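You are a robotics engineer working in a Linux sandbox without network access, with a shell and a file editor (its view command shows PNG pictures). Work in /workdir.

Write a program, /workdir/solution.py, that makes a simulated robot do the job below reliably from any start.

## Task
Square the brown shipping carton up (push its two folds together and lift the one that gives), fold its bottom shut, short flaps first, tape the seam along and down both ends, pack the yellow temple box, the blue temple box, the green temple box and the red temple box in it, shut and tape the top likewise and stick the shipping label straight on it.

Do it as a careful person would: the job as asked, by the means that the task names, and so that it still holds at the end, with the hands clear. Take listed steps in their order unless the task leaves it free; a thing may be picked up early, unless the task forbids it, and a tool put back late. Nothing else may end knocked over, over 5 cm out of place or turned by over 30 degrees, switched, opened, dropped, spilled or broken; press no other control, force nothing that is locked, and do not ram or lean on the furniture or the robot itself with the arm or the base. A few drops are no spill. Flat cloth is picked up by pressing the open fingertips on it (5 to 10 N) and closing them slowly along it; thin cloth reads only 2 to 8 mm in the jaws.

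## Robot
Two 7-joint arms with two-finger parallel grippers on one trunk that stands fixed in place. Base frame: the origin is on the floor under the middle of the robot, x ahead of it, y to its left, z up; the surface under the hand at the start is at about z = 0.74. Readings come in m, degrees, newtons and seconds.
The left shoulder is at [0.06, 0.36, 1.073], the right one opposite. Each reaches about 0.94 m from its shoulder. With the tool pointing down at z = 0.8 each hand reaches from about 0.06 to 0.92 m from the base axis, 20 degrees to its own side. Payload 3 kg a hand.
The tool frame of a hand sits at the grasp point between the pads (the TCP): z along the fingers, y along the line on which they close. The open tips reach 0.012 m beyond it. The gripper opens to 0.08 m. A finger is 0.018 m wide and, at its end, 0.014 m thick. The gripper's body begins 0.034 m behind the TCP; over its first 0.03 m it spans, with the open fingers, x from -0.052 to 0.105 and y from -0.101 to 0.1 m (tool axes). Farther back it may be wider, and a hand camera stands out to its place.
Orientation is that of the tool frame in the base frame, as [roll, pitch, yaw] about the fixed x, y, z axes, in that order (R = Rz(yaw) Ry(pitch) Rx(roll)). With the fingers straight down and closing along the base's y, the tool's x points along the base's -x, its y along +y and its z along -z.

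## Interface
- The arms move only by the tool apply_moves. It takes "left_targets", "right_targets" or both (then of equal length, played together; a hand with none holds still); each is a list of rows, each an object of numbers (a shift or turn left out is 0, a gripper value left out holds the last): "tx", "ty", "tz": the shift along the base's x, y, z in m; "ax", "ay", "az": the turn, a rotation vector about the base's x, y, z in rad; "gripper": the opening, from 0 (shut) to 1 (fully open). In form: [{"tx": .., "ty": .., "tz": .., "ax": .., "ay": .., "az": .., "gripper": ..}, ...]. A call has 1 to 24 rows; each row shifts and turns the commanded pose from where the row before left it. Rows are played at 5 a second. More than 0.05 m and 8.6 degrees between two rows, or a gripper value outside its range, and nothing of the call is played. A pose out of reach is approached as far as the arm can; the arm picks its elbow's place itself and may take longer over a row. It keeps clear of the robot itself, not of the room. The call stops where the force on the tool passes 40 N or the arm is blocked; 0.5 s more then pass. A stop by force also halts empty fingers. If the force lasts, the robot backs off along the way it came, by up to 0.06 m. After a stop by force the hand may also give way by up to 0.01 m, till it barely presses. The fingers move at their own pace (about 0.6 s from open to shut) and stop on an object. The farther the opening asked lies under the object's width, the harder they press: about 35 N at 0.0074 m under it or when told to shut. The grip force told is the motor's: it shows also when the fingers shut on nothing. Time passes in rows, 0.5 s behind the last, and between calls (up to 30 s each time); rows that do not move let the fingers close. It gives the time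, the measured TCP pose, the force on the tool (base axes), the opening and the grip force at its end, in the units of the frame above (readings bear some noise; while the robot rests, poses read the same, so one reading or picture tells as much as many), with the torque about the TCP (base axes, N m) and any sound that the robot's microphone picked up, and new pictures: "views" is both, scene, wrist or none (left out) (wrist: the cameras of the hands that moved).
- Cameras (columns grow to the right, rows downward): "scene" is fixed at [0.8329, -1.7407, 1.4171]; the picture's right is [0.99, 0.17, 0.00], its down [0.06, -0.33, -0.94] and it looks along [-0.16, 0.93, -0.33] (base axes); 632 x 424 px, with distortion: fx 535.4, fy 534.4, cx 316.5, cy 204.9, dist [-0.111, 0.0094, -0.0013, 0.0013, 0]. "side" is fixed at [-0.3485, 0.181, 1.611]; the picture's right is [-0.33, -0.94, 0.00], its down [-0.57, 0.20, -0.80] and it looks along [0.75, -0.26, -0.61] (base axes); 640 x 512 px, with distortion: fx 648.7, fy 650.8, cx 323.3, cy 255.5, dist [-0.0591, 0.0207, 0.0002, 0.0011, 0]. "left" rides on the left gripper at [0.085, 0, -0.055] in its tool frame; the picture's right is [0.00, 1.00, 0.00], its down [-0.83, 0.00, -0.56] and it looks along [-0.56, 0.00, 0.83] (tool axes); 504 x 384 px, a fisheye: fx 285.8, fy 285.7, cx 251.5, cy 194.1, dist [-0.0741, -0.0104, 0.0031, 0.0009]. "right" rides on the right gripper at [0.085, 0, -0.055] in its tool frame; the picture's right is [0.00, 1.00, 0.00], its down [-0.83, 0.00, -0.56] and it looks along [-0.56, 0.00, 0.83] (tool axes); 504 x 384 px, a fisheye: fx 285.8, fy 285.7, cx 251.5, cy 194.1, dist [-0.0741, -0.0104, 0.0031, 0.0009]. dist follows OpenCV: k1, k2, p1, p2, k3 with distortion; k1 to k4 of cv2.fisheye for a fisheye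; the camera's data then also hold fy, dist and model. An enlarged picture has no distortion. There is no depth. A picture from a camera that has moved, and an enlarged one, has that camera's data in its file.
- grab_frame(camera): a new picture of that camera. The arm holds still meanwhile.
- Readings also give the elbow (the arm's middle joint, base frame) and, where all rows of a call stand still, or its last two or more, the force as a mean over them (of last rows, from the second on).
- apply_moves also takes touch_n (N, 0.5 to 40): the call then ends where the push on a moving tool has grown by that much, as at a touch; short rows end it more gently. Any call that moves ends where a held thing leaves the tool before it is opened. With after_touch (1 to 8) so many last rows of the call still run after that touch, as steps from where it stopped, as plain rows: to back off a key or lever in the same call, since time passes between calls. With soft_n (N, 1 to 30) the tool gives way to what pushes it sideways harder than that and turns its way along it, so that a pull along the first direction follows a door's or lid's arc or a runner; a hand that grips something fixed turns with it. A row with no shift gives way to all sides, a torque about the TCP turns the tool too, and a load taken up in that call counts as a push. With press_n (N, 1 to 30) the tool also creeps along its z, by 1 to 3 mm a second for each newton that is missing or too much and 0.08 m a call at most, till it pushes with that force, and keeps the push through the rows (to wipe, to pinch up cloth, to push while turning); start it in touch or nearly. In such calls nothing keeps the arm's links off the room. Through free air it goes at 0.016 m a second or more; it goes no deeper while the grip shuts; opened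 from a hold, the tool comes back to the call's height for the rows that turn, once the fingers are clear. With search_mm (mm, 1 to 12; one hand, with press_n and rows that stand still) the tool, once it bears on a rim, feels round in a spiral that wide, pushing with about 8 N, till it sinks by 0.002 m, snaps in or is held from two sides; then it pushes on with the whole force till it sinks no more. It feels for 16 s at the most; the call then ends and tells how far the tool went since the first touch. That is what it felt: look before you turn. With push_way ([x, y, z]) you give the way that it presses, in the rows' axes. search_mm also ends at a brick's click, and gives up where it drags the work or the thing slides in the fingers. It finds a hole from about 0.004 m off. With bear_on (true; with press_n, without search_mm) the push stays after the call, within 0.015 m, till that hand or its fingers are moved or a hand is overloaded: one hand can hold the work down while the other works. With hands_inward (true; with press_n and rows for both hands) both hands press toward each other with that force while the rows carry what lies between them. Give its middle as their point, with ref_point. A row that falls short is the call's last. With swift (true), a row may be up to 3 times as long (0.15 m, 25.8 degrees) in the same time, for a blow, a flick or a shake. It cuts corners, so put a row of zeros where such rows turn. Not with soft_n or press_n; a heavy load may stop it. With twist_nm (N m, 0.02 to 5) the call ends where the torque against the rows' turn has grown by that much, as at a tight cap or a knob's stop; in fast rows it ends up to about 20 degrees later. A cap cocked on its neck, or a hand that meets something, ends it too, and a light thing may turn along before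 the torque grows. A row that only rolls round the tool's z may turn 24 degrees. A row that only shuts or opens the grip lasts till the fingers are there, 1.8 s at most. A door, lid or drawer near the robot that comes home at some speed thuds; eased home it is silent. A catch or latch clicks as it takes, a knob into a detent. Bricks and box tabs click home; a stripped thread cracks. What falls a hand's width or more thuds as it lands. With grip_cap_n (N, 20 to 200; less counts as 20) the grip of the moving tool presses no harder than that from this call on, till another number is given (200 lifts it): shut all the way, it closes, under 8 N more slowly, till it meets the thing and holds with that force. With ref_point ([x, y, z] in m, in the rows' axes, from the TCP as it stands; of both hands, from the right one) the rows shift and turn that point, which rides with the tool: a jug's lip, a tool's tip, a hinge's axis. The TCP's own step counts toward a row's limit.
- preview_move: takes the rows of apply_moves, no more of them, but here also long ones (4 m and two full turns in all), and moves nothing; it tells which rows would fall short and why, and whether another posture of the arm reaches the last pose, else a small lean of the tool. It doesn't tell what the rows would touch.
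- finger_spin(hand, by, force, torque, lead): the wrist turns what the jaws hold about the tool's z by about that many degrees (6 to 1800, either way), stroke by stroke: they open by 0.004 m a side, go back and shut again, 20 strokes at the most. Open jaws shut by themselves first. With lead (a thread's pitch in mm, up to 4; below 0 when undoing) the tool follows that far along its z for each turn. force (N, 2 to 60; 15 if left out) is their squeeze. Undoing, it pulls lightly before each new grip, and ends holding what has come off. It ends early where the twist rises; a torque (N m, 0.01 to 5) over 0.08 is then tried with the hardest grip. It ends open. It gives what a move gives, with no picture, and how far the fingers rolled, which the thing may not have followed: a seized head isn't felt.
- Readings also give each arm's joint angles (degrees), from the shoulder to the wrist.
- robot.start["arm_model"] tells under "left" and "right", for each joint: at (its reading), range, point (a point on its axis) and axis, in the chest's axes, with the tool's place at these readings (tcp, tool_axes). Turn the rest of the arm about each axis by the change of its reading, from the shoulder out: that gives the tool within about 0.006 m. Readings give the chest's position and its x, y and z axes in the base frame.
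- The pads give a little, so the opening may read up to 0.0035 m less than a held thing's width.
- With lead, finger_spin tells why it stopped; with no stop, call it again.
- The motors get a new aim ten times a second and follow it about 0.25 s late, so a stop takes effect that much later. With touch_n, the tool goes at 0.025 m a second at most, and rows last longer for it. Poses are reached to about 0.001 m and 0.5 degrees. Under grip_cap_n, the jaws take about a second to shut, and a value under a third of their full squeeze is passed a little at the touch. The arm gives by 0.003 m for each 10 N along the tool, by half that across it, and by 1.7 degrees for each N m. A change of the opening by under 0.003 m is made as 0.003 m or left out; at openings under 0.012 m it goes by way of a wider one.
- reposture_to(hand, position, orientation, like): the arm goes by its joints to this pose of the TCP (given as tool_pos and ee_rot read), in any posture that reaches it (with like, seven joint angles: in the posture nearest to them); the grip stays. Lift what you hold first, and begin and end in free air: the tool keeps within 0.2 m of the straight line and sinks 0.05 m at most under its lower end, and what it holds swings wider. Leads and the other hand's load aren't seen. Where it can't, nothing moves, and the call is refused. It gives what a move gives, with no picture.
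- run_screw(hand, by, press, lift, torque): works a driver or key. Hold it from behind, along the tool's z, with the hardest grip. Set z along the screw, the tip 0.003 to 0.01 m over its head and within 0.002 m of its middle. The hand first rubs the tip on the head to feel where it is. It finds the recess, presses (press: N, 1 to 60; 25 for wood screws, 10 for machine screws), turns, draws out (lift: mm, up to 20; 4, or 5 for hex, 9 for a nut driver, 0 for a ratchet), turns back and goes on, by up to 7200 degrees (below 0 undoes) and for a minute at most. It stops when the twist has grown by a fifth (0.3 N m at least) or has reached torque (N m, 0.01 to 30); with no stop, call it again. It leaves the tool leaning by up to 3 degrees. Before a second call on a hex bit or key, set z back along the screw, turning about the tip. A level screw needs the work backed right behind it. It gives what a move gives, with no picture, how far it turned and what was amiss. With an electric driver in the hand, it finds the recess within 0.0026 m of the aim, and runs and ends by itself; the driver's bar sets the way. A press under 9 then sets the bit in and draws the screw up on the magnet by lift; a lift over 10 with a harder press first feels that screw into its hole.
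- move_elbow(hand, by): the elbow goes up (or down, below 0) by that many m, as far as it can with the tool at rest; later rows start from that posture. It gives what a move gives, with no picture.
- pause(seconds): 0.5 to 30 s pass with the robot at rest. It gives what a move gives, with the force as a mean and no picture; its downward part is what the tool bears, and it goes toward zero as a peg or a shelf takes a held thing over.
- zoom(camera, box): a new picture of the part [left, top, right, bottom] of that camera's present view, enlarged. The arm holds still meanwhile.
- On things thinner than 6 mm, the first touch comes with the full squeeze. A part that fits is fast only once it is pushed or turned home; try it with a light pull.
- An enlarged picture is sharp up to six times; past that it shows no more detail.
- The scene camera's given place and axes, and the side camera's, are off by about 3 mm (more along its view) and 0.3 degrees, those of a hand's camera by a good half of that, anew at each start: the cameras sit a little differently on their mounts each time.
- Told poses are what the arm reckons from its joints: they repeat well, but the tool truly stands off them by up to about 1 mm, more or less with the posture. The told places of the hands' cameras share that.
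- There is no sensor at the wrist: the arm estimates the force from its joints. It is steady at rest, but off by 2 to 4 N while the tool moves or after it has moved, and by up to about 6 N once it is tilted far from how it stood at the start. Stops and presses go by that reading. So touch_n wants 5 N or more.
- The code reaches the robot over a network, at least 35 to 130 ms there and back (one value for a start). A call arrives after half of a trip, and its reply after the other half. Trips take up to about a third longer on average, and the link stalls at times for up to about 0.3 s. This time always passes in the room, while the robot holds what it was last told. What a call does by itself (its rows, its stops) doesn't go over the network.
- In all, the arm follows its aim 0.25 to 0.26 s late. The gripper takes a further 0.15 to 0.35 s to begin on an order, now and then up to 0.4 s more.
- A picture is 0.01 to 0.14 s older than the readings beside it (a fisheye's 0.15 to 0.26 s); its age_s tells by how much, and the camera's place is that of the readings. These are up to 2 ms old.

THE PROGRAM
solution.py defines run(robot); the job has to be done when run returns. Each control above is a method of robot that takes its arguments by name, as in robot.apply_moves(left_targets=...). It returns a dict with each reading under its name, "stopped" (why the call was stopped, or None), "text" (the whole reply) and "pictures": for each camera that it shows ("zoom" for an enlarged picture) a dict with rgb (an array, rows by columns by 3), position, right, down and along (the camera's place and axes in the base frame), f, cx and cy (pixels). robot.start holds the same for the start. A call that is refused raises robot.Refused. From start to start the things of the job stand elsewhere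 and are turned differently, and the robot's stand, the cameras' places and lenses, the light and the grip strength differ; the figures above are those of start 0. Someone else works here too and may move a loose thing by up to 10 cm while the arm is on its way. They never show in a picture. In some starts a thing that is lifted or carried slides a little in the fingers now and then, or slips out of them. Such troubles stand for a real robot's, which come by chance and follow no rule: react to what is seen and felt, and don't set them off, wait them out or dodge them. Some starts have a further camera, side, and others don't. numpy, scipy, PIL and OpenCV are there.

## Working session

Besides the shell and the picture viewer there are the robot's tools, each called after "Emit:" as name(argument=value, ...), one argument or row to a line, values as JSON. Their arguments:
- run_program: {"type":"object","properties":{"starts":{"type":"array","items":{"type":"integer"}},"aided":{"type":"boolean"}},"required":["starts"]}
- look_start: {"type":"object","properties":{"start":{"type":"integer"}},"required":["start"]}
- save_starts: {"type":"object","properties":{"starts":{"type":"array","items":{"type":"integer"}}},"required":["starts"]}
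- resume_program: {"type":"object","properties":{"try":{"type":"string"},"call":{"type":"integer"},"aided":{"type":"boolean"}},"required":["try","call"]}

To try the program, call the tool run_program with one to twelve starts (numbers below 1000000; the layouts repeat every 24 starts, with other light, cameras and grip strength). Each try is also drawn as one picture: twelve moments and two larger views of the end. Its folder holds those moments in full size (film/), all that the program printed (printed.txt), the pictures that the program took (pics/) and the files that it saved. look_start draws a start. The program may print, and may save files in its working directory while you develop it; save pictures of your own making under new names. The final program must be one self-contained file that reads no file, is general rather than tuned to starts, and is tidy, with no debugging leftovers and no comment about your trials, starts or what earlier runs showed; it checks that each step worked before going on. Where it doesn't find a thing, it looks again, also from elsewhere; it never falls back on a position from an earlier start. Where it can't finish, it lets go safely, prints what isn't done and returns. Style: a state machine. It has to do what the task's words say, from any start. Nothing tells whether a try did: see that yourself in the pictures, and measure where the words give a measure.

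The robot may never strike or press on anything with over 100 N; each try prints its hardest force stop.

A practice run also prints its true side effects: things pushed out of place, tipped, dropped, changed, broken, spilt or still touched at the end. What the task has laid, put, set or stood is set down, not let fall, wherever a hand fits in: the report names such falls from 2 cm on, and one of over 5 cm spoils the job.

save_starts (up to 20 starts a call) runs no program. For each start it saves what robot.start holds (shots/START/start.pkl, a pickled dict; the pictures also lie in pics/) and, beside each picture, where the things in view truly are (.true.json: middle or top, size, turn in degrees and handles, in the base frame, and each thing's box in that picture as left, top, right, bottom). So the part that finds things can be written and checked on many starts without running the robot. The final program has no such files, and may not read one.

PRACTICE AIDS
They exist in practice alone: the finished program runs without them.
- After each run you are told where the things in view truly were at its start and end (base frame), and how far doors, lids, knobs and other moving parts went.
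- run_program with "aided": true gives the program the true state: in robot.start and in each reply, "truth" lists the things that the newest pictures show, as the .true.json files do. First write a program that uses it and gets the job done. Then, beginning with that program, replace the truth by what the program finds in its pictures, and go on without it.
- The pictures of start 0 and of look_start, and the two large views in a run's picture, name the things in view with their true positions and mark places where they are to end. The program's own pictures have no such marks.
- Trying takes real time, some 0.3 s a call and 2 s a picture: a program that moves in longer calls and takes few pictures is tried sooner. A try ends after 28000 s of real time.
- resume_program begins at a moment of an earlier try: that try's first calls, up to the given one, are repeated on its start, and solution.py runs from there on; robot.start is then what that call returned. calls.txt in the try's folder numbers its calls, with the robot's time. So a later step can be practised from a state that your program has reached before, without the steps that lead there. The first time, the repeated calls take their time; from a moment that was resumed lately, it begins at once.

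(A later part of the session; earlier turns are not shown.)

```bash
cd /workdir; cat src/30_vision.py src/40_arms.py
```

```text
# ---------------------------------------------------------------- vision

FINGER_ROW, BODY_ROW = 252, 360    # the hand's own fingers and its body show below these rows

# A colour is a range of hues and a saturation, in logarithmic chroma against the robot's white.
COLOURS = {"brown": (36, 70, 0.40), "yellow": (71, 100, 0.90), "green": (130, 175, 0.62),
           "blue": (195, 240, 0.58), "red": (-2, 22, 0.85), "orange": (22, 74, 1.02)}


def white_of(picture):
    """The colour of the hand's white body, which fills the bottom of its camera's picture."""
    return np.median(picture["rgb"][-12:-2, 200:300].reshape(-1, 3), axis=0)


class Shot:
    """A picture of a hand camera, with the solids that may hide things in it."""

    def __init__(self, picture, white, hiding=(), last_row=FINGER_ROW):
        self.picture, self.white, self.hiding, self.last_row = picture, white, list(hiding), last_row
        self.pose = Pose(picture["position"], np.column_stack([picture[k] for k in ("right", "down", "along")]))

    def colours_at(self, points):
        """The picture at a grid of points in space, and where it shows them."""
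        cam, c = self.picture, self.pose.local(points)
        radius = np.hypot(c[..., 0], c[..., 1]) + 1e-12
        angle = np.arctan2(radius, c[..., 2])
        scale = angle * np.polyval([*cam["dist"][::-1], 1], angle ** 2) / radius
        u = (cam["cx"] + cam["f"] * scale * c[..., 0]).astype(np.float32)
        v = (cam["cy"] + cam["fy"] * scale * c[..., 1]).astype(np.float32)
        rgb = cv2.GaussianBlur(cam["rgb"].astype(np.float32), (0, 0), 0.7)
        shown = ((u > 1) & (u < rgb.shape[1] - 2) & (v > 1) & (v < self.last_row)
                 & (np.hypot(u - cam["cx"], v - cam["cy"]) < 0.505 * rgb.shape[1]))
        return cv2.remap(rgb, u, v, cv2.INTER_LINEAR), shown


class Patch:
    """Part of a shot, resampled at a grid of points in space."""

    def __init__(self, shot, points):
        self.points = points
        rgb, self.shown = shot.colours_at(points)
        level = np.log((rgb + 4) / (shot.white + 4))
        self.warm, self.yellowish = level[..., 0] - level[..., 1], level[..., 1] - level[..., 2]
        self.hue = np.degrees(np.arctan2(self.yellowish, self.warm))
        self.saturation = np.hypot(self.warm, self.yellowish)
        self.light = (rgb / shot.white).max(axis=-1)

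    def evidence(self, colour):
        """From 1 where the colour shows to -1 where it does not; 0 where that can't be told."""
        low, high, full = COLOURS[colour]
        fits = np.abs(wrap(self.hue - (low + high) / 2)) < (high - low) / 2
        weight = np.clip(4 * self.saturation / full - 2, -1, 1)
        weight = np.where(fits, weight * (self.saturation < 1.8 * full), np.where(weight < 0, -1.0, -0.5))
        return (weight * np.clip(self.light / 0.08 - 1, 0, 1) * self.shown).astype(np.float32)

    def blobs(self, mask):
        """The pixels of each connected part of a mask, largest first."""
        mask = cv2.morphologyEx(mask.astype(np.uint8), cv2.MORPH_OPEN, np.ones((2, 2), np.uint8))
        count, labels, stats, _ = cv2.connectedComponentsWithStats(mask)
        return [labels == i for i in sorted(range(1, count), key=lambda i: -stats[i, cv2.CC_STAT_AREA])[:8]]


class Plan(Patch):
    """A shot laid onto a level plane around a place."""
    CELL = 0.002

    def __init__(self, shot, middle, half):
        steps = np.arange(-half, half, self.CELL)
        x, y = np.meshgrid(steps, steps)
        super().__init__(shot, middle + np.dstack([x, y, 0 * x]))

    def rectangles(self, mask):
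        """For each blob: its middle, its long side's bearing, its length and its width."""
        for blob in self.blobs(mask):
            middle, size, angle = cv2.minAreaRect(self.points[blob][:, :2].astype(np.float32))
            yield np.array(middle), angle + 90 * (size[1] > size[0]), max(size), min(size)


class View(Patch):
    """A shot as a pinhole camera would take it that is aimed at a ball in space."""
    SIZE = 560

    def __init__(self, shot, middle, radius, rim=0.0):
        along = unit(middle - shot.pose.p)
        right = unit(np.cross(shot.pose.R[:, 1], along))
        self.pose = Pose(shot.pose.p, np.column_stack([right, np.cross(along, right), along]))
        self.focal = self.SIZE / 2 / np.tan(np.arcsin(min(radius / np.linalg.norm(middle - shot.pose.p), 0.85)))
        self.enlarged = self.focal / shot.picture["f"]
        self.zoom = shot.picture["f"] / np.linalg.norm(middle - shot.pose.p)      # camera pixels in a metre
        self.blur = max(1.5, rim * self.zoom)      # an outline can't be told within so many of them
        steps = (np.arange(self.SIZE) - self.SIZE / 2) / self.focal
        x, y = np.meshgrid(steps, steps)
        super().__init__(shot, self.pose(np.dstack([x, y, 1 + 0 * x])))
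        self.shown &= self.outline(shot.hiding) == 0

    def outline(self, shapes):
        """The mask of convex shapes, each given by its points."""
        mask = np.zeros((self.SIZE, self.SIZE), np.uint8)
        for points in shapes:
            c = self.pose.local(points)
            if c[:, 2].max() > 0.02:
                pixels = c[:, :2] / np.maximum(c[:, 2:], 0.02) * self.focal + self.SIZE / 2
                cv2.fillConvexPoly(mask, cv2.convexHull(np.round(pixels * 16).astype(np.int32)), 1, shift=4)
        return mask

    def filled(self, weight, shapes):
        """Evidence with the white sticker inside a thing's coloured rim counted as the thing."""
        inside = self.outline(shapes) > 0
        parts = [b & inside for b in self.blobs(weight > 0.3) if (b & inside).sum() > 0.4 * b.sum()]
        if not parts:
            return weight
        core = hull_of(parts)
        paper = np.percentile(self.light[core], 95)
        white = cv2.morphologyEx(((self.light > 0.8 * paper) & (self.saturation < 0.2)).astype(np.uint8),
                                 cv2.MORPH_CLOSE, self.brush(2))
        stickers = [b for b in self.blobs(white) if (b & core).sum() > 0.35 * b.sum() and (b & inside).sum() > 0.97 * b.sum()]
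        whole = hull_of(parts + [cv2.dilate(b.astype(np.uint8), self.brush(0.003 * self.zoom)) > 0 for b in stickers])
        return np.where((cv2.erode(whole.astype(np.uint8), self.brush(0.5)) > 0) & self.shown, np.float32(1), weight)

    def brush(self, radius):
        """A disc with a radius in the camera's own pixels."""
        return cv2.getStructuringElement(cv2.MORPH_ELLIPSE, (2 * int(radius * self.enlarged + 0.5) + 1,) * 2)


def hull_of(masks):
    hull = np.zeros(masks[0].shape, np.uint8)
    cv2.fillConvexPoly(hull, cv2.convexHull(cv2.findNonZero(np.any(masks, axis=0).astype(np.uint8))), 1)
    return hull > 0


def fit(sights, model, guess, spread, pull=0.0, rounds=22):
    """The numbers for which the model's outline covers the most evidence in the sights, which are
    pairs of a view and its evidence; `pull` holds each number to its guess. It also gives how well
    the two sides of the outline agree with the evidence, from -1 to 1."""
    guess, spread = np.array(guess, float), np.array(spread, float)

    def gain(step):
        shapes, total = model(guess + step * spread), 0.0
        for view, weight in sights:
            mask = view.outline(shapes)
            total += cv2.mean(weight, mask)[0] * cv2.countNonZero(mask)
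        return total - np.sum(pull * step ** 2)

    random = np.random.default_rng(0)
    n = len(guess)
    mean, cov, best = np.zeros(n), np.eye(n), (gain(np.zeros(n)), np.zeros(n))
    for _ in range(rounds + 2 * n):
        steps = random.multivariate_normal(mean, cov, 16 + 4 * n)
        gains = np.array([gain(step) for step in steps])
        elite = steps[np.argsort(-gains)[:len(steps) // 4]]
        cov = 0.5 * cov + 0.5 * (elite - mean).T @ (elite - mean) / len(elite)
        mean = elite.mean(axis=0)
        best = max(best, (gains.max(), elite[0]), key=lambda pair: pair[0])
    numbers = guess + best[1] * spread
    return numbers, agreement(sights, model(numbers))


def agreement(sights, shapes):
    """The lesser of how well a band inside and one outside the outline's blur fit the evidence."""
    inner, outer, pixels = [], [], 0
    for view, weight in sights:
        mask, near, far = view.outline(shapes), view.brush(view.blur), view.brush(view.blur + 3)
        inner.append(weight[(cv2.erode(mask, near) > cv2.erode(mask, far)) & view.shown])
        outer.append(-weight[(cv2.dilate(mask, near) < cv2.dilate(mask, far)) & view.shown])
        pixels += min(len(inner[-1]), len(outer[-1])) / view.enlarged ** 2
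    return min(np.concatenate(inner).mean(), np.concatenate(outer).mean()) if pixels > 150 else -1.0


def carton_sights(shots, middle, radius):
    views = [View(shot, middle, radius, BOARD) for shot in shots]      # the board's cut edges are dark
    return [(view, view.evidence("brown")) for view in views]


def find_flat_carton(shot, near):
    plan = Plan(shot, vec(*near[:2], TABLE_Z + 0.006), 0.6)
    for middle, angle, length, width in plan.rectangles(plan.evidence("brown") > 0.3):
        if length > 0.3 and width > 0.18:
            yaw = bearing(middle) - 45 + wrap(angle - bearing(middle) + 45, 180)
            guess = on_table(*middle, yaw)
            sights = carton_sights([shot], guess.p, 0.3)
            found, score = fit(sights, lambda q: corners_of(lying_carton(on_table(*q), 2)),
                               (*guess(-SHORT / 2, 0, 0)[:2], yaw), (0.02, 0.02, 5))
            if score > 0.45:
                return on_table(*found)
    return None


def find_table(shot, carton):
    """A pose on the table's front edge, before the flat carton, with x along the edge."""
    plan = Plan(shot, carton(0.085, -0.1, 0), 0.4)
    place = carton.local(plan.points)
    plain = plan.shown & (plan.saturation < 0.25) & (plan.light > 0.15)
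    tint = cv2.GaussianBlur(plan.warm - plan.yellowish, (0, 0), 1.5)
    beside = plain & (np.abs(place[..., 1]) < 0.05) & (np.abs(np.abs(place[..., 0] - 0.085) - 0.23) < 0.02)
    if not beside.any():
        return None
    weight = np.where(np.abs(tint - np.median(tint[beside])) < 0.08, 1, -1)
    use = plain & (np.abs(place[..., 0] - 0.085) < 0.33) & (place[..., 1] < 0.05)
    points, weight, best = plan.points[use] - carton.p, weight[use], (0, 0, 0)
    for yaw in carton.yaw + np.arange(-25, 25, 0.5):
        depth = points @ rot(Z, yaw)[:, 1]
        order = np.argsort(-depth)
        total = np.cumsum(weight[order])
        best = max(best, (total.max(), yaw, depth[order[total.argmax()]]))
    count, yaw, depth = best
    return on_table(*carton.p[:2], yaw).at(0, depth, 0) if count > 1500 and depth < -0.05 else None


def find_label(shot, near, reach, height, yaw):
    """The white label at a height over the table, with its x within 90 degrees of yaw."""
    plan = Plan(shot, vec(*near[:2], TABLE_Z + height), reach)
    for level in (0.8, 0.68, 0.92, 0.56):
        white = ((plan.light > level) & (plan.saturation < 0.18) & plan.shown).astype(np.uint8)
        for middle, angle, length, width in plan.rectangles(cv2.morphologyEx(white, cv2.MORPH_CLOSE, np.ones((3, 3)))):
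            if abs(length - LABEL[0]) > 0.02 or not -0.012 < width - LABEL[1] < 0.03:
                continue
            guess = on_table(*middle, yaw + wrap(angle - yaw, 180), height)
            view = View(shot, guess.p, 0.11)
            weight = np.clip((view.light - level) / 0.12, -1, 1)
            weight = (np.where(view.saturation < 0.2, weight, -1) * view.shown).astype(np.float32)
            weight[view.outline([guess((CORNERS - 0.5) * LABEL * 0.85)]) > 0] = 1
            found, score = fit([(view, weight)], lambda q: [on_table(*q, height)((CORNERS - 0.5) * LABEL)],
                               (*middle, guess.yaw), (0.006, 0.006, 4), rounds=14)
            if score > 0.45:
                return on_table(*found, height)
    return None


def find_box(shot, colour, near, reach, postures=BOX_POSTURES):
    """The box of this colour on the table, as a block, on whichever face it rests."""
    plan, results = Plan(shot, vec(*near[:2], TABLE_Z + 0.025), reach), []
    for middle, angle, length, width in plan.rectangles(plan.evidence(colour) > 0.3):
        if not (0.05 < length < 0.22 and 0.02 < width < 0.12):
            continue
        guess = on_table(*middle, angle)
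        view = View(shot, guess(0, 0, 0.02), 0.12)
        sights = [(view, view.filled(view.evidence(colour), [box_block(guess, BOX + 0.02).corners()]))]
        for size in postures:
            found, score = fit(sights, lambda q: [box_block(on_table(*q), size).corners()],
                               (*middle, angle), (0.012, 0.012, 12), rounds=12)
            block = box_block(on_table(*found), size)
            if score > 0.55 and view.shown[view.outline([block.corners()]) > 0].mean() > 0.85:
                results.append((score + 0.04 * (size is BOX) - 0.5 * np.linalg.norm(middle - near[:2]), block))
    return max(results, key=lambda result: result[0])[1] if results else None


def gun_sights(shot, gun):
    view = View(shot, gun(0.07, 0, 0), 0.18)
    return [(view, np.maximum(view.evidence("red"), view.evidence("orange")))]


def find_gun(shot, near, reach):
    plan = Plan(shot, vec(*near[:2], TABLE_Z + 0.04), reach)
    mask = np.maximum(plan.evidence("red"), plan.evidence("orange")) > 0.3
    for blob in plan.blobs(cv2.dilate(mask.astype(np.uint8), np.ones((7, 7), np.uint8))):
        blob &= mask
        orange, red = blob & (plan.hue > 45), blob & (plan.hue < 22)
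        if min(orange.sum(), red.sum()) * plan.CELL ** 2 < 0.001:
            continue
        roll = plan.points[orange].mean(axis=0)
        away = plan.points[red] - roll
        handle = away[np.linalg.norm(away, axis=1) > 0.08]
        if len(handle) < 50:
            continue
        guess = on_table(*roll[:2], bearing(-handle.mean(axis=0)) - 12, GUN_HEIGHT).at(-0.13, -0.027, 0)
        found, score = fit(gun_sights(shot, guess), lambda q: gun_shapes(on_table(*q, GUN_HEIGHT)),
                           (*guess.p[:2], guess.yaw), (0.015, 0.015, 6))
        if score > 0.4:
            return on_table(*found, GUN_HEIGHT)
    return None


# ---------------------------------------------------------------- the arms

class Arms:
    """The robot's controls, by poses instead of rows."""

    def __init__(self, robot):
        self.robot, self.now, self.sounds = robot, dict(robot.start), ""
        self.target = {hand: self.pose(hand) for hand in SHOULDER}
        self.white = {hand: white_of(robot.start["pictures"][hand]) for hand in SHOULDER}

    def call(self, control, **arguments):
        try:
            reply = getattr(self.robot, control)(**arguments)
        except self.robot.Refused as refusal:
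            raise Trouble(f"the robot refused {control}: {refusal}") from None
        self.now.update(reply)
        self.sounds += f" {reply.get('heard') or ''}"
        return reply

    def pose(self, hand):
        R = Rotation.from_euler("xyz", self.now[hand + "_ee_rot"], degrees=True).as_matrix()
        return Pose(self.now[hand + "_tool_pos"], R)

    def force(self, hand):
        return np.array(self.now[hand + "_ft_force"])

    def opening(self, hand):
        return self.now[hand + "_width"]

    def joints(self, hand):
        return self.now[hand + "_joint angles"]

    def holds_board(self, hand):
        return 0.0015 < self.opening(hand) < 0.009

    def listen(self):
        """What the microphone picked up since it was last asked."""
        sounds, self.sounds = self.sounds, ""
        return sounds

    def move(self, step=0.04, turn=7.0, rest=0, jaws=None, left=None, right=None, leeway=0.003, **options):
        """Lead the hands through their poses, both in step, by at most `step` and `turn` a row.
        `jaws` gives openings to take on the way, `leeway` how far a row may be out of reach.
        True if a touch that was asked for ended it."""
        paths = {hand: path if isinstance(path, list) else [path]
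                 for hand, path in (("left", left), ("right", right)) if path is not None}
        rows, at = {hand: [] for hand in paths}, dict(self.target)
        for i in range(max(map(len, paths.values()))):
            goals = {hand: path[min(i, len(path) - 1)] for hand, path in paths.items()}
            legs = {hand: np.r_[goal.p - at[hand].p, turn_between(at[hand], goal)] for hand, goal in goals.items()}
            count = int(max(max(np.linalg.norm(leg[:3]) / step, np.degrees(np.linalg.norm(leg[3:])) / turn)
                            for leg in legs.values()) * 0.9999) + 1
            for hand, leg in legs.items():
                row = dict(zip(("tx", "ty", "tz", "ax", "ay", "az"), map(float, leg / count)))
                rows[hand] += [dict(row) for _ in range(count)]
            at.update(goals)
        for hand in paths:
            rows[hand] += [{"tx": 0.0} for _ in range(rest)]
            if jaws and hand in jaws:
                rows[hand][0]["gripper"] = float(np.clip(jaws[hand] / STROKE, 0, 1))
        total, misses = len(next(iter(rows.values()))), []
        for first in range(0, total, 24):
            reply = self.call("apply_moves", **{f"{h}_targets": rows[h][first:first + 24] for h in rows}, **options)
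            misses += [max(float(metres), float(degrees) * 0.001) for metres, degrees in
                       re.findall(r"short by ([\d.]+) m and ([\d.]+) degrees", reply["text"])]
            if reply["stopped"] or max(misses, default=0) > leeway:
                self.settle(*paths)
                if "touch_n" in options and "changed" in (reply["stopped"] or ""):
                    return True
                raise Trouble(reply["stopped"] or "a pose is out of reach")
        self.target = at
        if misses:
            self.settle(*paths)
        return False

    def settle(self, *hands):
        """Go on from where the hands truly are."""
        self.target.update({hand: self.pose(hand) for hand in hands})

    def fly(self, **arguments):
        """A move that ends in free air."""
        self.move(leeway=0.03, **arguments)
        self.settle(*[hand for hand in SHOULDER if arguments.get(hand) is not None
                      and np.linalg.norm(self.pose(hand).p - self.target[hand].p) > 0.003])

    def grip(self, **openings):
        """Set the jaws, and wait till they are there."""
        self.call("apply_moves", **{f"{hand}_targets": [{"gripper": float(np.clip(opening / STROKE, 0, 1))}]
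                                    for hand, opening in openings.items()})

    def reposture(self, hand, pose, like):
        angles = Rotation.from_matrix(pose.R).as_euler("xyz", degrees=True)
        reply = self.call("reposture_to", hand=hand, position=pose.p.tolist(), orientation=angles.tolist(),
                          like=[float(angle) for angle in like])
        self.settle(hand)
        if reply["stopped"]:
            raise Trouble(reply["stopped"])
        self.target[hand] = pose

    def shot(self, hand, last_row=FINGER_ROW):
        picture = self.call("grab_frame", camera=hand)["pictures"][hand]
        other = self.pose(OTHER[hand])
        hiding = [Block(b.pose, b.low - 0.008, b.high + 0.008).corners()
                  for b in hand_blocks(other, self.opening(OTHER[hand]))]
        joints = (other(0, 0, -0.2), np.array(self.now[OTHER[hand] + "_elbow"]))
        hiding.append(np.vstack([joint + (CORNERS - 0.5) * 0.17 for joint in joints]))
        return Shot(picture, self.white[hand], hiding, last_row)
```

```bash
cd /workdir; cat src/50_job.py
```

```text
# ---------------------------------------------------------------- the job

PARKED = {"left": Pose((0.30, 0.26, 1.14), aim(-45)), "right": Pose((0.50, -0.50, 1.12), aim(20))}
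PARKED_POSTURE = {"left": (23, -57, 0, 155, 0, 82, -22), "right": (-17, -17, 0, 130, 0, 67, -38)}
NEAR, RIGHT, FAR, LEFT = range(4)
UNBENT = (0.3, 0.3, 0.3, 0.3)                   # how far flaps that were never folded may lean
TAKING_GUN = (10, 66, -35, 65, 75, 48, 95)      # a posture of the right arm


def ramp(x, start, end):
    return float(np.clip((x - start) / (end - start), 0, 1))


def require(condition, complaint):
    if not condition:
        raise Trouble(complaint)


class Job:
    """Each state is a method that does one step, checks it and names the next state."""

    def __init__(self, robot):
        self.arms = Arms(robot)
        self.table = self.flat = self.carton = self.label = self.gun = self.gun_home = None
        self.shear, self.boxes, self.held, self.slot, self.roomy = 2, {}, None, 0.0, True
        self.grip, self.depth = GUN_GRIP, 0.0

    def park(self, *hands):
        """Bring hands that are in free air to rest beside the work, with the elbows up."""
        for hand in hands:
            self.arms.reposture(hand, PARKED[hand], PARKED_POSTURE[hand])

    # ---- looking

    def obstacles(self, but=None):
        """The loose things on the table, the feeder and the stand of the packing leaflet."""
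        stand = self.table.at(self.table.local(SHOULDER["left"])[0] + 0.66, 0.338, 0, rot(X, -16))
        return ([block for colour, block in self.boxes.items() if colour != but]
                + feeder_blocks(self.label) + gun_blocks(self.gun) + [Block(stand, (0, 0, 0), (0.55, 0.1, 0.37))])

    def survey(self):
        """Find the flat carton, the table's edge, the tape gun, the label and the boxes."""
        arms, boxes = self.arms, {}
        flat = table = gun = label = None
        for dx, dy in ((0, 0), (0.06, -0.06), (-0.06, -0.04), (0.0, 0.08)):
            arms.fly(right=Pose((0.62 + dx, -0.36 + dy, TABLE_Z + 0.45), aim(45, -5)),
                     left=Pose((0.39 + dx, 0.03 + dy / 2, TABLE_Z + 0.36), aim(-45)), rest=1)
            right, left = arms.shot("right"), arms.shot("left")
            flat = flat or find_flat_carton(right, right.pose.p)
            if flat is None:
                continue
            table = table or find_table(right, flat)
            gun = gun or find_gun(right, flat(0.42, 0, 0), 0.35)
            for shot in (left, right):
                label = label or find_label(shot, flat(-0.25, 0.2, 0), 0.3, FEEDER_TOP, flat.yaw + 90)
                for colour in PACKING_ORDER:
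                    boxes[colour] = boxes.get(colour) or find_box(shot, colour, flat(-0.2, 0, 0), 0.38, postures=[BOX])
            if table and gun and label and all(boxes.values()):
                self.flat, self.table, self.label, self.boxes = flat, table, label, boxes
                self.gun = self.gun_home = gun
                return "open_tube"
        raise Trouble("not all the things of the job can be seen")

    def take_viewpoints(self, middle):
        """Both hands look at a point: the right one from the front, the left one from the left."""
        yaw = self.table.yaw
        self.arms.fly(right=looking_at(middle, 0.42, aim(yaw + 80, 5)),
                      left=looking_at(middle, 0.46, aim(yaw, 25)), rest=1)
        return [self.arms.shot(hand) for hand in SHOULDER]

    def see_lying(self, shots, spread=0.012):
        sights = carton_sights(shots, self.flat(0.08, 0, 0.03), 0.29)
        found, score = fit(sights, lambda q: corners_of(lying_carton(on_table(*q[:3]), abs(q[3]))),
                           (*self.flat.p[:2], self.flat.yaw, self.shear), (spread, spread, 3, 2 + self.shear / 3))
        require(score > 0.5, "the lying carton is not where it was")
        self.flat, self.shear = on_table(*found[:3]), abs(found[3]) if abs(found[3]) > 4.5 else 2

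    def see_carton(self, shots=None, spread=0.012, shear=1.0, flaps=(3, 3, 3, 3)):
        """Measure the standing carton, starting from what is expected of it."""
        old = self.carton
        shots = shots or self.take_viewpoints(old.pose(0, 0, old.crease - 0.02))

        def carton(q):
            return Carton(on_table(*q[:3]), old.upright, q[3], q[4:])

        sights = carton_sights(shots, old.pose(0, 0, old.waist + 0.02), 0.25 + spread)
        for widen in (1, 3):
            found, score = fit(sights, lambda q: corners_of(carton(q).boards()),
                               (*old.pose.p[:2], old.pose.yaw, old.shear, *old.flaps),
                               (spread * widen, spread * widen, 3 * widen, shear, *flaps),
                               pull=vec(0, 0, 0, 40, 40, 40, 40, 40))
            if score > 0.5:
                self.carton = carton(found)
                return self.carton
        raise Trouble("the standing carton is not where it was")

    # ---- erecting the carton

    def squeeze_poses(self, y, shear, give=0.0):
        """Both hands at the folds of the lying carton while it is opened to a shear. Late in the
        stroke the left fold is lifted too, so that the rising wall clears the left hand."""
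        late = ramp(shear, 35, 70)
        tilt = 9.5 * late
        left = self.flat.at(LONG * (0.5 - cos(tilt)) - 0.001, y, LONG * sin(tilt) + 0.005,
                            aim(0, 28 * late), TOE - Z * 0.004)
        right = self.flat.at(LONG / 2 + SHORT * cos(shear - tilt) + BOARD * sin(shear) + give, y,
                             BOARD + SHORT * sin(shear - tilt),
                             aim(0, 16 - 14 * late, 6 - 6 * late), HEEL - Z * 0.0055)
        return left, right

    def open_tube(self):
        """Push the two folds together and lift the one that gives."""
        arms, skin, others = self.arms, hand_skin(0), self.obstacles()

        def room(y):
            poses = [pose.moved(self.flat.R[:, 0] * shift) for shear in (2, 50, 84)
                     for pose, shift in zip(self.squeeze_poses(y, shear), (-0.005, 0.008))]
            return min(min(clearance(pose(skin), others) for pose in poses), 0.012) - 0.05 * abs(y + 0.01)

        for _ in range(3):
            planned, y = self.flat, max(np.arange(-0.035, 0.036, 0.005), key=room)
            left, right = self.squeeze_poses(y, self.shear)
            along = self.flat.R[:, 0]
            arms.fly(left=left.moved(Z * 0.13), right=right.moved(Z * 0.13), jaws={"left": 0, "right": 0}, rest=1)
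            self.see_lying([arms.shot(hand) for hand in SHOULDER])
            if np.linalg.norm(self.flat.p - planned.p) < 0.01:
                break
        left, right = self.squeeze_poses(y, self.shear)
        arms.move(left=[left.moved(Z * z - along * 0.005) for z in (0.05, 0.012)],
                  right=[right.moved(Z * z + along * 0.007) for z in (0.05, 0.012)], step=0.02)
        arms.move(left=[left.moved(-along * 0.005), left], right=right.moved(along * 0.007), step=0.002)
        free = arms.force("right") - arms.force("left")
        for give in np.arange(-0.003, -0.02, -0.002):
            arms.move(right=right.moved(along * give), step=0.002)
            if (arms.force("right") - arms.force("left") - free) @ along > 18:
                break
        stroke = [self.squeeze_poses(y, s, give + 0.005 * ramp(s, 20, 50))
                  for s in (5, 10, 20, 35, 45, 55, 65, 75, 84, 70, 55, 45)]
        left, right = map(list, zip(*stroke))
        left.append(left[-1].moved(Z * 0.01 - along * 0.008))
        right += [self.squeeze_poses(y, s, give + more)[1] for s, more in ((35, 0.016), (28, 0.032))]
        arms.move(left=left[:9], right=right[:9], step=0.009, turn=3)
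        arms.move(left=left[9:], right=right[9:], step=0.012, turn=4)
        arms.fly(left=left[-1].moved(Z * 0.16 - along * 0.01), right=right[-1].moved(Z * 0.14 + along * 0.02))
        self.shear = 32
        self.see_lying(self.take_viewpoints(self.flat(0.075, 0, 0.04)))
        require(self.shear > 17, "the carton did not stay open")
        return "stand_up"

    def stand_up(self):
        """Pinch the upper bottom flap and swing the carton onto its top flaps."""
        arms, flat = self.arms, self.flat
        x, height = SHORT / 2 * cos(self.shear) + 0.015, 1.5 * BOARD + SHORT * sin(self.shear)
        half = WALL / 2 + FLAP
        length = 2 * half - 0.011
        middle_y = np.clip(flat.local(self.table(self.table.local(flat(x, 0, 0))[0], 0.15, 0))[1], -0.09, 0.06)

        def holding(y, z, pitch):
            return flat.at(x, y, z, aim(0, 0, 90 - pitch))

        pitch = next(p for p in range(28, 50, 2) if height + 0.035 * sin(p) - 0.101 * cos(p) > 0.008 or p == 48)
        pinch = holding(half - length, height, pitch)
        back = -flat.R[:, 1]
        arms.fly(right=flat.at(x, -0.2, 0.26, aim(0, 0, 20)), jaws={"right": 0.036})
        arms.reposture("right", pinch.moved(back * 0.06 + Z * 0.07), (-50, 25, 35, 134, 95, 36, -60))
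        arms.move(right=[pinch.moved(back * 0.045 + Z * 0.012), pinch], step=0.015)
        arms.move(right=pinch.moved(Z * 0.01), jaws={"right": 0}, step=0.002, rest=3)
        foot = middle_y - SHORT / 2 * sin(self.shear)
        swing = [holding(half + (foot - half) * t / 90 - length * cos(t) + height * sin(t),
                         length * sin(t) + height * cos(t) + 0.012, max(pitch, t)) for t in range(15, 91, 15)]
        arms.move(right=swing[0], step=0.015, turn=5)
        require(arms.holds_board("right"), "the flap is not in the jaws")
        arms.move(right=swing[1:], step=0.025, turn=5)
        arms.move(right=swing[-1].moved(-Z * 0.010), step=0.004)
        arms.grip(right=0.036)
        arms.fly(right=swing[-1].moved(Z * 0.07))
        self.carton = Carton(flat.at(x - 0.015, middle_y, 0), False, self.shear + 7)
        self.see_carton(shear=6)
        return "square"

    def work_poses(self):
        """Places for folding and taping, the best for both hands' reach first."""
        start = self.table.local(SHOULDER["left"])[0] + 0.81
        return [self.table.at(start + shift, 0.133, 0, rot(Z, -15)) for shift in np.arange(0, 0.12, 0.01)]

    def work_pose(self):
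        outline = Block(Pose(), (-LONG / 2, -SHORT / 2, 0), (LONG / 2, SHORT / 2, 0.03)).skin()
        poses = self.work_poses()
        return next((pose for pose in poses if clearance(pose(outline), self.obstacles()) > 0.018), poses[-1])

    def square(self):
        """Take both short flaps and bend the carton past square, so that it springs back to it."""
        arms, carton, goal = self.arms, self.carton, self.work_pose()
        rim = carton.crease - INSET + FLAP

        def holding(pose, shear, z, offset):
            across = vec(cos(shear), sin(shear), 0)
            half = vec(LONG / 2 + BOARD / 2 * sin(shear), -BOARD / 2 * cos(shear), 0) - 0.01 * across
            middle = Z * (rim - 0.005 + z) - offset * across
            return pose.at(*(middle - half), aim(shear - 180, -19)), pose.at(*(middle + half), aim(shear, 10))

        offset = next(e for e in np.arange(0, 0.06, 0.01)
                      if slack("left", holding(carton.pose, carton.shear, 0.045, e)[0]) > 0.012 or e > 0.045)
        aloft = self.work_poses()[0].at(-offset, 0.01, 0)

        def holding_between(a, b, share, shear, z=0.045):
            pose = on_table(*(a.p + share * (b.p - a.p))[:2], a.yaw + share * wrap(b.yaw - a.yaw))
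            return holding(pose, shear, z, offset)

        left, right = holding(carton.pose, carton.shear, 0, offset)
        over = left.moved(Z * 0.05 - left.R[:, 2] * 0.03)
        arms.fly(left=[Pose(over.p + Z * 0.05 - self.table.R[:, 0] * 0.15, aim(self.table.yaw - 80)), over],
                 right=[right.moved(Z * 0.12 + self.table.R[:, 0] * 0.03), right.moved(Z * 0.06)],
                 jaws={"left": 0.034, "right": 0.034})
        arms.move(left=[left.moved(Z * 0.03), left], right=[right.moved(Z * 0.03), right], step=0.015)
        arms.grip(left=0, right=0)
        require(all(map(arms.holds_board, SHOULDER)), "a short flap is not in the jaws")
        path = [holding_between(carton.pose, aloft, ramp(s, carton.shear, 90), s)
                for s in np.linspace(carton.shear, 137, 12)]
        path += [holding_between(aloft, goal, ramp(s, 115, 88), s) for s in (125, 110, 98, 88)]
        path += [holding(goal, 88, z, offset) for z in (0.008, 0)]
        left, right = map(list, zip(*path))
        arms.move(left=left, right=right, step=0.015, turn=5)
        arms.grip(left=0.034, right=0.034)
        arms.fly(left=left[-1].moved(Z * 0.06), right=right[-1].moved(Z * 0.06))
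        arms.fly(left=Pose(left[-1].p + Z * 0.12 - self.table.R[:, 0] * 0.12, aim(self.table.yaw - 60)),
                 right=right[-1].moved(Z * 0.18))
        self.carton = Carton(goal, False, 88)
        require(self.see_carton(shear=4).shear > 80, "the carton is not square")
        return "fold_short_flaps"

    # ---- folding

    def fold_short_flaps(self):
        """Lead each short flap in by its rim, so far that it stays nearly shut."""
        arms = self.arms
        for side, flap in ((1, RIGHT), (-1, LEFT)):
            carton = self.carton
            if carton.flaps[flap] > 62:
                continue

            def pressing(angle):
                reach, out = (FLAP - 0.002, 0.008) if angle <= 90 else (0.059, -FINGER)
                return carton.pose.at(side * (LONG / 2 + 0.0015 - reach * sin(angle) + out), 0.029,
                                      carton.crease - INSET + reach * cos(angle) + 0.002 * sin(angle), aim(90), TIP)

            first = carton.flaps[flap]
            arms.fly(left=PARKED["left"], right=pressing(first).moved(Z * (0.12 - FLAP * cos(first))),
                     jaws={"right": 0}, rest=1)
            arms.move(right=[pressing(first).moved(Z * 0.008), pressing(first)], step=0.006)
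            arms.move(right=[pressing(a) for a in (8, 16, 24, 35, 45, 55, 65, 78, 90) if a > first], step=0.009)
            arms.move(right=[pressing(a) for a in (100, 110, 120, 130, 134 if carton.upright else 138)], step=0.005, touch_n=12)
            arms.move(right=arms.target["right"].moved(Z * 0.07), step=0.015)
            arms.fly(right=pressing(90).moved(Z * 0.14))
            carton.flaps[flap] = 72
            self.see_carton(flaps=[10 if i == flap else 3 for i in range(4)])
            require(self.carton.flaps[flap] > 62, "a short flap did not stay down")
        return "fold_long_flaps"

    def fold_long_flaps(self):
        """Hold the short flaps down, fold the long ones over them and keep the seam shut."""
        arms, carton = self.arms, self.carton
        at, crease, hinge = carton.pose.at, carton.crease, SHORT / 2 + BOARD / 2

        def pushing_far(angle):
            return at(-0.102, hinge - 0.058 * sin(angle) + 0.002 * cos(angle) + FINGER,
                      crease + 0.058 * cos(angle) + 0.002 * sin(angle), aim(0, 55), HEEL)

        def pressing_near(angle):
            return at(0.03, (FLAP - 0.002) * sin(angle) - hinge - 0.004,
                      crease + (FLAP - 0.002) * cos(angle) + 0.002 * sin(angle), aim(90), TIP)

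        lean, hold = min(carton.flaps[FAR], 0) - 12, at(0, -0.04, crease - 0.006, aim(90), TIP)
        arms.fly(right=hold.moved(Z * 0.125), left=at(-0.26, 0.06, crease + 0.15, aim(0, 45)),
                 jaws={"right": STROKE, "left": 0}, rest=1)
        arms.move(right=hold.moved(Z * 0.04), step=0.02)
        arms.move(right=hold, step=0.008)
        arms.move(left=[pushing_far(lean).moved(carton.pose.R @ vec(-0.068, 0, 0.022)), pushing_far(lean)], step=0.025)
        arms.move(left=[pushing_far(a) for a in (0, 10, 20, 30, 45, 60, 75, 90)]
                  + [at(-0.102, 0.0425, crease - 0.0025, aim(0, 55), HEEL)], step=0.008)
        require(arms.force("left")[2] < 20, "the far flap does not go down")
        arms.fly(right=hold.moved(Z * 0.125), step=0.03)
        arms.move(right=[pressing_near(0).moved(Z * 0.035), pressing_near(0).moved(Z * 0.008)],
                  jaws={"right": 0}, step=0.015, rest=2)
        arms.move(right=[pressing_near(a) for a in (0, 8, 16, 24, 35, 45, 55, 65, 78, 90)]
                  + [at(0.03, 0, crease - 0.001, aim(90), TIP)], step=0.007)
        arms.move(left=[at(-0.102, 0.04, crease + 0.028, aim(0, 55), HEEL), self.holding_seam(0.03)],
                  jaws={"left": 0.048}, step=0.015, rest=2)
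        arms.move(left=self.holding_seam(-0.008), step=0.007)
        arms.fly(right=[at(0.04, 0, crease + 0.06, aim(90)), looking_at(carton.pose(0.04, 0, crease), 0.3, aim(carton.pose.yaw + 90, 20))], rest=1)
        carton.flaps[:] = 90
        self.see_carton([arms.shot("right")], spread=0.006, flaps=(1, 0, 1, 0))
        return "take_gun"

    def holding_seam(self, height):
        """The left hand's open fingers on both long flaps, at their left end."""
        return self.carton.pose.at(-0.1, 0, self.carton.crease + height, aim(0, 50), HEEL)
```

```bash
cd /workdir; cat src/60_tape.py src/80_label.py src/90_run.py
```

```text
    # ---- taping

    def see_gun(self):
        """Find the lying tape gun, from further places if need be."""
        for yaw, pitch, distance in ((-5, 20, 0.36), (20, 15, 0.42), (-25, 25, 0.46)):
            view = looking_at(self.gun(GUN_MIDDLE), distance, aim(yaw, pitch))
            self.arms.fly(right=within_reach("right", view), jaws={"right": STROKE}, rest=1)
            found = find_gun(self.arms.shot("right"), self.gun(GUN_MIDDLE), 0.35)
            if found:
                self.gun = found
                return found
        raise Trouble("the tape gun can't be seen")

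    def swing_gun(self, angle):
        """Turn the lying gun about its roll, with one finger at the end of its handle: the far
        finger of the open hand pulls (angle below 0), the shut fingers push."""
        arms, gun, pull = self.arms, self.gun, angle < 0
        farthest = gun if pull else gun.at(*GUN_PIVOT, rot(Z, angle), GUN_PIVOT)

        def touching(turn, yaw, gap=0.0):
            place = gun.at(*GUN_PIVOT, rot(Z, turn), GUN_PIVOT)(-0.046, (0.013 + gap) * np.sign(angle), 0.004)
            return Pose(place + rot(Z, yaw) @ Y * (STROKE / 2 if pull else FINGER), aim(yaw, 40))

        yaws = farthest.yaw - np.arange(20, 41, 4)
        yaw = next((y for y in yaws if slack("right", touching(max(angle, 0), y, 0.007)) > 0.006), yaws[-1])
        start = touching(0, yaw, 0.007 if pull else 0.012)
        arms.fly(right=within_reach("right", start.moved(Z * 0.07)), jaws={"right": STROKE * pull}, rest=2)
        arms.move(right=start, step=0.015)
        arms.move(right=[touching(turn, yaw) for turn in np.linspace(0, angle, 6)], step=0.012)
        end = touching(angle, yaw, 0.008)
        arms.fly(right=[end, end.moved(Z * 0.07 - rot(Z, yaw) @ X * 0.02)], step=0.02)

    def take_gun(self):
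        """Swing the gun's handle into reach, grip it behind the roll and lift it."""
        arms = self.arms

        def can_take(gun, margin):
            return (slack("right", gun @ GUN_GRIP) > margin
                    and wrap(gun.yaw - bearing(gun.p - SHOULDER["right"])) < 48 - 400 * margin)

        for _ in range(3):
            gun = self.see_gun()
            if can_take(gun, 0.003):
                break
            self.swing_gun(next((a for a in range(-6, -46, -2)
                                 if can_take(gun.at(*GUN_PIVOT, rot(Z, a), GUN_PIVOT), 0.012)), -45))
        else:
            raise Trouble("the tape gun is out of reach")
        grip = gun @ GUN_GRIP
        arms.reposture("right", grip.moved(Z * 0.09), TAKING_GUN)
        found = find_gun(arms.shot("right", BODY_ROW), gun(GUN_MIDDLE), 0.25)
        require(found and np.linalg.norm(found.p - gun.p) < 0.015, "the tape gun is not where it was")
        self.gun = gun = found
        grip = gun @ GUN_GRIP
        arms.move(right=[grip.moved(Z * 0.03), grip], jaws={"right": 0.05}, step=0.015)
        arms.grip(right=0)
        arms.move(right=[grip.moved(Z * 0.02), grip.moved(Z * 0.1 - gun.R[:, 0] * 0.02)], step=0.015, rest=1)
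        self.see_gun_in_hand()
        return "bring_gun"

    def see_gun_in_hand(self):
        """Measure how the gun sits in the jaws: it may slide and tilt between the pads."""
        require(0.018 < self.arms.opening("right") < 0.03, "the tape gun is not in the jaws")
        shot = self.arms.shot("right", BODY_ROW)
        shot.hiding.clear()
        ideal, pads = self.arms.pose("right") @ GUN_GRIP.inverse(), GUN_GRIP.p

        def seat(q):
            return ideal.at(*(pads + q[:3]), rot(Y, q[3]) @ rot(Z, q[4]), pads)

        view = View(shot, ideal(0.095, 0.015, 0.02), 0.07)
        found, score = fit([(view, view.evidence("red"))], lambda q: gun_red_shapes(seat(q)), np.zeros(5),
                           (0.007, 0.001, 0.003, 3, 1), pull=vec(0, 30, 30, 0, 30), rounds=30)
        require(score > 0.2, "the tape gun sits badly in the jaws")
        self.grip = seat(found * (1, 0, 1, 1, 0)).inverse() @ self.arms.pose("right")

    def rolling(self, x, z, swing):
        """The right hand's pose for the gun's roller at x, z in the plane of the seam, with the
        gun's head swung to the right from straight down."""
        R = np.column_stack([vec(sin(swing), 0, -cos(swing)), vec(cos(swing), 0, sin(swing)), -Y])
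        return self.carton.pose.at(x, 0, z, R, ROLLER) @ self.grip

    def carrying_gun(self):
        """Poses and postures from the gun's place to the carton's right end; the elbow swings over."""
        at = self.carton.pose.at
        return [(at(0.27, -0.04, 0.28, rot(Z, 100) @ GUN_GRIP.R), (30, 35, -55, 95, 70, 55, 95)),
                (at(0.24, -0.08, 0.33, rot(Z, 125) @ GUN_GRIP.R), (-15, 10, 0, 105, 35, 55, 85)),
                (at(0.24, -0.08, 0.33, rot(Z, 160) @ GUN_GRIP.R), (-65, 30, 60, 100, 0, 80, 70)),
                (self.rolling(0.16, 0.25, -60), (-80, 55, 80, 100, 25, 42, -30))]

    def bring_gun(self):
        for pose, like in self.carrying_gun():
            self.arms.reposture("right", pose, like)
        return "tape_right_end"

    def on_seam(self, station, lift=0.0):
        """The hand's pose at a station of the tape's way: its length from the middle of the seam
        (to the right), how far the board there faces right from up, and the gun's swing."""
        length, facing, swing = station
        out = ROLLER_RADIUS + lift
        return self.rolling(np.clip(length, -END, END) + out * sin(facing),
                            self.carton.top - max(abs(length) - END, 0) + out * cos(facing), swing)

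    def bear_on(self, station):
        """Set the roller's aim so deep that the board holds the roller back by ROLLER_BITE."""
        arms, roller = self.arms, self.grip.local(ROLLER)
        outward = self.carton.pose.R @ vec(sin(station[1]), 0, cos(station[1]))
        for _ in range(8):
            missing = ROLLER_BITE - (arms.pose("right")(roller) - arms.target["right"](roller)) @ outward
            if abs(missing) < 0.0009:
                return
            self.depth += np.clip(missing, -0.004, 0.0028)
            arms.move(right=self.on_seam(station, -self.depth), step=0.002)
        raise Trouble("the roller finds no firm board")

    def set_roller(self, station):
        """From just off the board, look how the gun sits and set the roller down."""
        self.arms.move(right=self.on_seam(station, 0.007), step=0.01, rest=1)
        self.see_gun_in_hand()
        self.depth = 0.0
        self.arms.move(right=[self.on_seam(station, 0.006), self.on_seam(station)], step=0.003)

    def lay_tape(self, *stations):
        """Roll from the first station through the others. The roll rips for each 2 cm that it pays
        out; where it snaps or stays silent, the roller starts again where it last ripped."""
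        arms, way = self.arms, [stations[0]]
        for a, b in zip(stations, stations[1:]):
            way += list(np.linspace(a, b, int(abs(b[0] - a[0]) / 0.017) + 2)[1:])
        at = anchor = faults = 0
        while at < len(way) - 1:
            self.bear_on(way[at])
            at += 1
            arms.move(right=self.on_seam(way[at], -self.depth), step=0.004, turn=4)
            heard, silent = arms.listen(), abs(way[at][0] - way[anchor][0])
            if ("snap" in heard and at > 1) or (silent > 0.04 and "rip" not in heard):
                faults += 1
                require(faults < 4, "the tape does not stick")
                arms.move(right=[self.on_seam(station, 0.007) for station in way[anchor:at + 1][::-1]], step=0.01)
                self.set_roller(way[anchor])
                way, at, anchor = way[anchor:], 0, 0
            elif "rip" in heard:
                anchor = at

    def tape_right_end(self):
        """Start the strip low on the right wall and roll it up over the edge."""
        arms, first = self.arms, (END + 0.051, 90, -55)
        arms.move(right=[self.on_seam((END, 90, -60), 0.025), self.on_seam(first, 0.02)], step=0.02)
        self.set_roller(first)
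        self.lay_tape(first, (END + 0.03, 90, -64), (END + 0.002, 90, -64))
        arms.move(right=self.on_seam((END, 65, -62), -0.6 * self.depth - 0.001), step=0.003)
        self.depth = 0.0025
        arms.move(right=[self.on_seam(station, -self.depth) for station in ((END, 35, -58), (END - 0.004, 0, -52))], step=0.003)
        self.lay_tape((END - 0.004, 0, -52), (0.1, 0, -38), (0.075, 0, -25), (0.05, 0, -12))
        return "tape_seam"

    def tape_seam(self):
        """Roll on to the left edge; the left hand lets go of the seam on the way."""
        arms = self.arms
        for _ in range(6):      # with the elbow low, the wrist turns over instead of bending back
            if arms.joints("right")[4] < -65:
                break
            arms.call("move_elbow", hand="right", by=-0.035)
        self.lay_tape((0.05, 0, -12), (0.03, 0, -5), (-0.01, 0, 0))
        waiting = self.steadying(0.28, -0.12)
        arms.move(left=arms.target["left"].moved(Z * 0.04 - self.carton.pose.R[:, 0] * 0.02), step=0.015)
        arms.fly(left=waiting, jaws={"left": 0})
        arms.reposture("left", waiting, (35, 15, -5, 85, 35, 75, -155))
        self.lay_tape((-0.01, 0, 0), (0.01 - END, 0, 12))
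        return "tape_left_end"

    def steadying(self, height, shift=0.0):
        """The left hand's shut fingers on the far flap, with the arm over the tape gun."""
        return self.carton.pose.at(shift - 0.053, 0.062, self.carton.top + height, aim(-50, 30) @ rot(Z, 70), TIP)

    def tape_left_end(self):
        """Steady the carton, roll the strip down the left wall and tear it off."""
        arms, swing = self.arms, 74 if self.carton.upright else 82
        first, last = (-END - 0.005, -90, swing), (-END - 0.066, -90, swing)
        arms.move(right=[self.on_seam((0.01 - END, 0, s), 0.009) for s in np.linspace(12, swing, 5)], step=0.02)
        arms.move(left=[self.steadying(0.07), self.steadying(0.012)], step=0.025)
        arms.move(left=self.steadying(-0.0065), step=0.004)
        arms.move(right=[self.on_seam((-END, facing, swing), 0.008) for facing in (-30, -60, -90)], step=0.006)
        self.set_roller(first)
        self.lay_tape(first, last)
        arms.move(right=self.on_seam(last, 0.02), step=0.01)
        arms.move(left=self.steadying(0.04), step=0.015)
        arms.fly(left=self.steadying(0.28, -0.12))
        arms.move(right=[self.rolling(-0.17, self.carton.top + 0.01, 65), self.rolling(-0.16, self.carton.top + 0.09, 35)], step=0.02)
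        require("snap" in arms.listen(), "the tape did not tear off")
        return "return_gun"

    def return_gun(self):
        """Lay the gun down where it was taken."""
        arms, top = self.arms, self.carton.top
        arms.move(right=[self.rolling(0, top + 0.08, 10), self.rolling(0.15, 0.25, 2)], step=0.03)
        for pose, like in [(self.rolling(0.16, 0.25, -25), (-82, 62, 88, 110, -15, 22, -30))] + self.carrying_gun()[::-1]:
            arms.reposture("right", pose, like)
        arms.fly(left=PARKED["left"])
        self.see_gun_in_hand()
        down = self.gun @ self.grip
        arms.reposture("right", down.moved(Z * 0.09), TAKING_GUN)
        arms.move(right=[down.moved(Z * 0.02), down], step=0.01)
        arms.grip(right=0.05)
        arms.fly(right=down.moved(Z * 0.1))
        return "label_carton" if self.carton.upright else "turn_over"

    # ---- labelling

    def see_label(self):
        """Find the label on its feeder, from further places if need be."""
        for yaw, distance in ((45, 0.26), (20, 0.33), (70, 0.38)):
            self.swing_to(within_reach("right", looking_at(self.label.p, distance, aim(yaw))), jaws={"right": 0.036})
            found = find_label(self.arms.shot("right"), self.label.p, 0.2, FEEDER_TOP, self.label.yaw)
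            if found:
                self.label = found
                return found
        raise Trouble("the label can't be seen")

    def pinching_label(self, x=0.0, z=0.0, pitch=32):
        """The right hand's fingertips over and under the label's free end, which they bend up."""
        return self.label.at(x - PEEL_EDGE - 0.011 * cos(32), 0, z + 0.011 * sin(32), rot(Z, -90) @ aim(0, 0, 90 - pitch), TIP)


# ---------------------------------------------------------------- the state machine

RECOVERY = dict.fromkeys(("check_packing", "pick_box", "shift_box", "place_box", "recover_packing"), "recover_packing")
```

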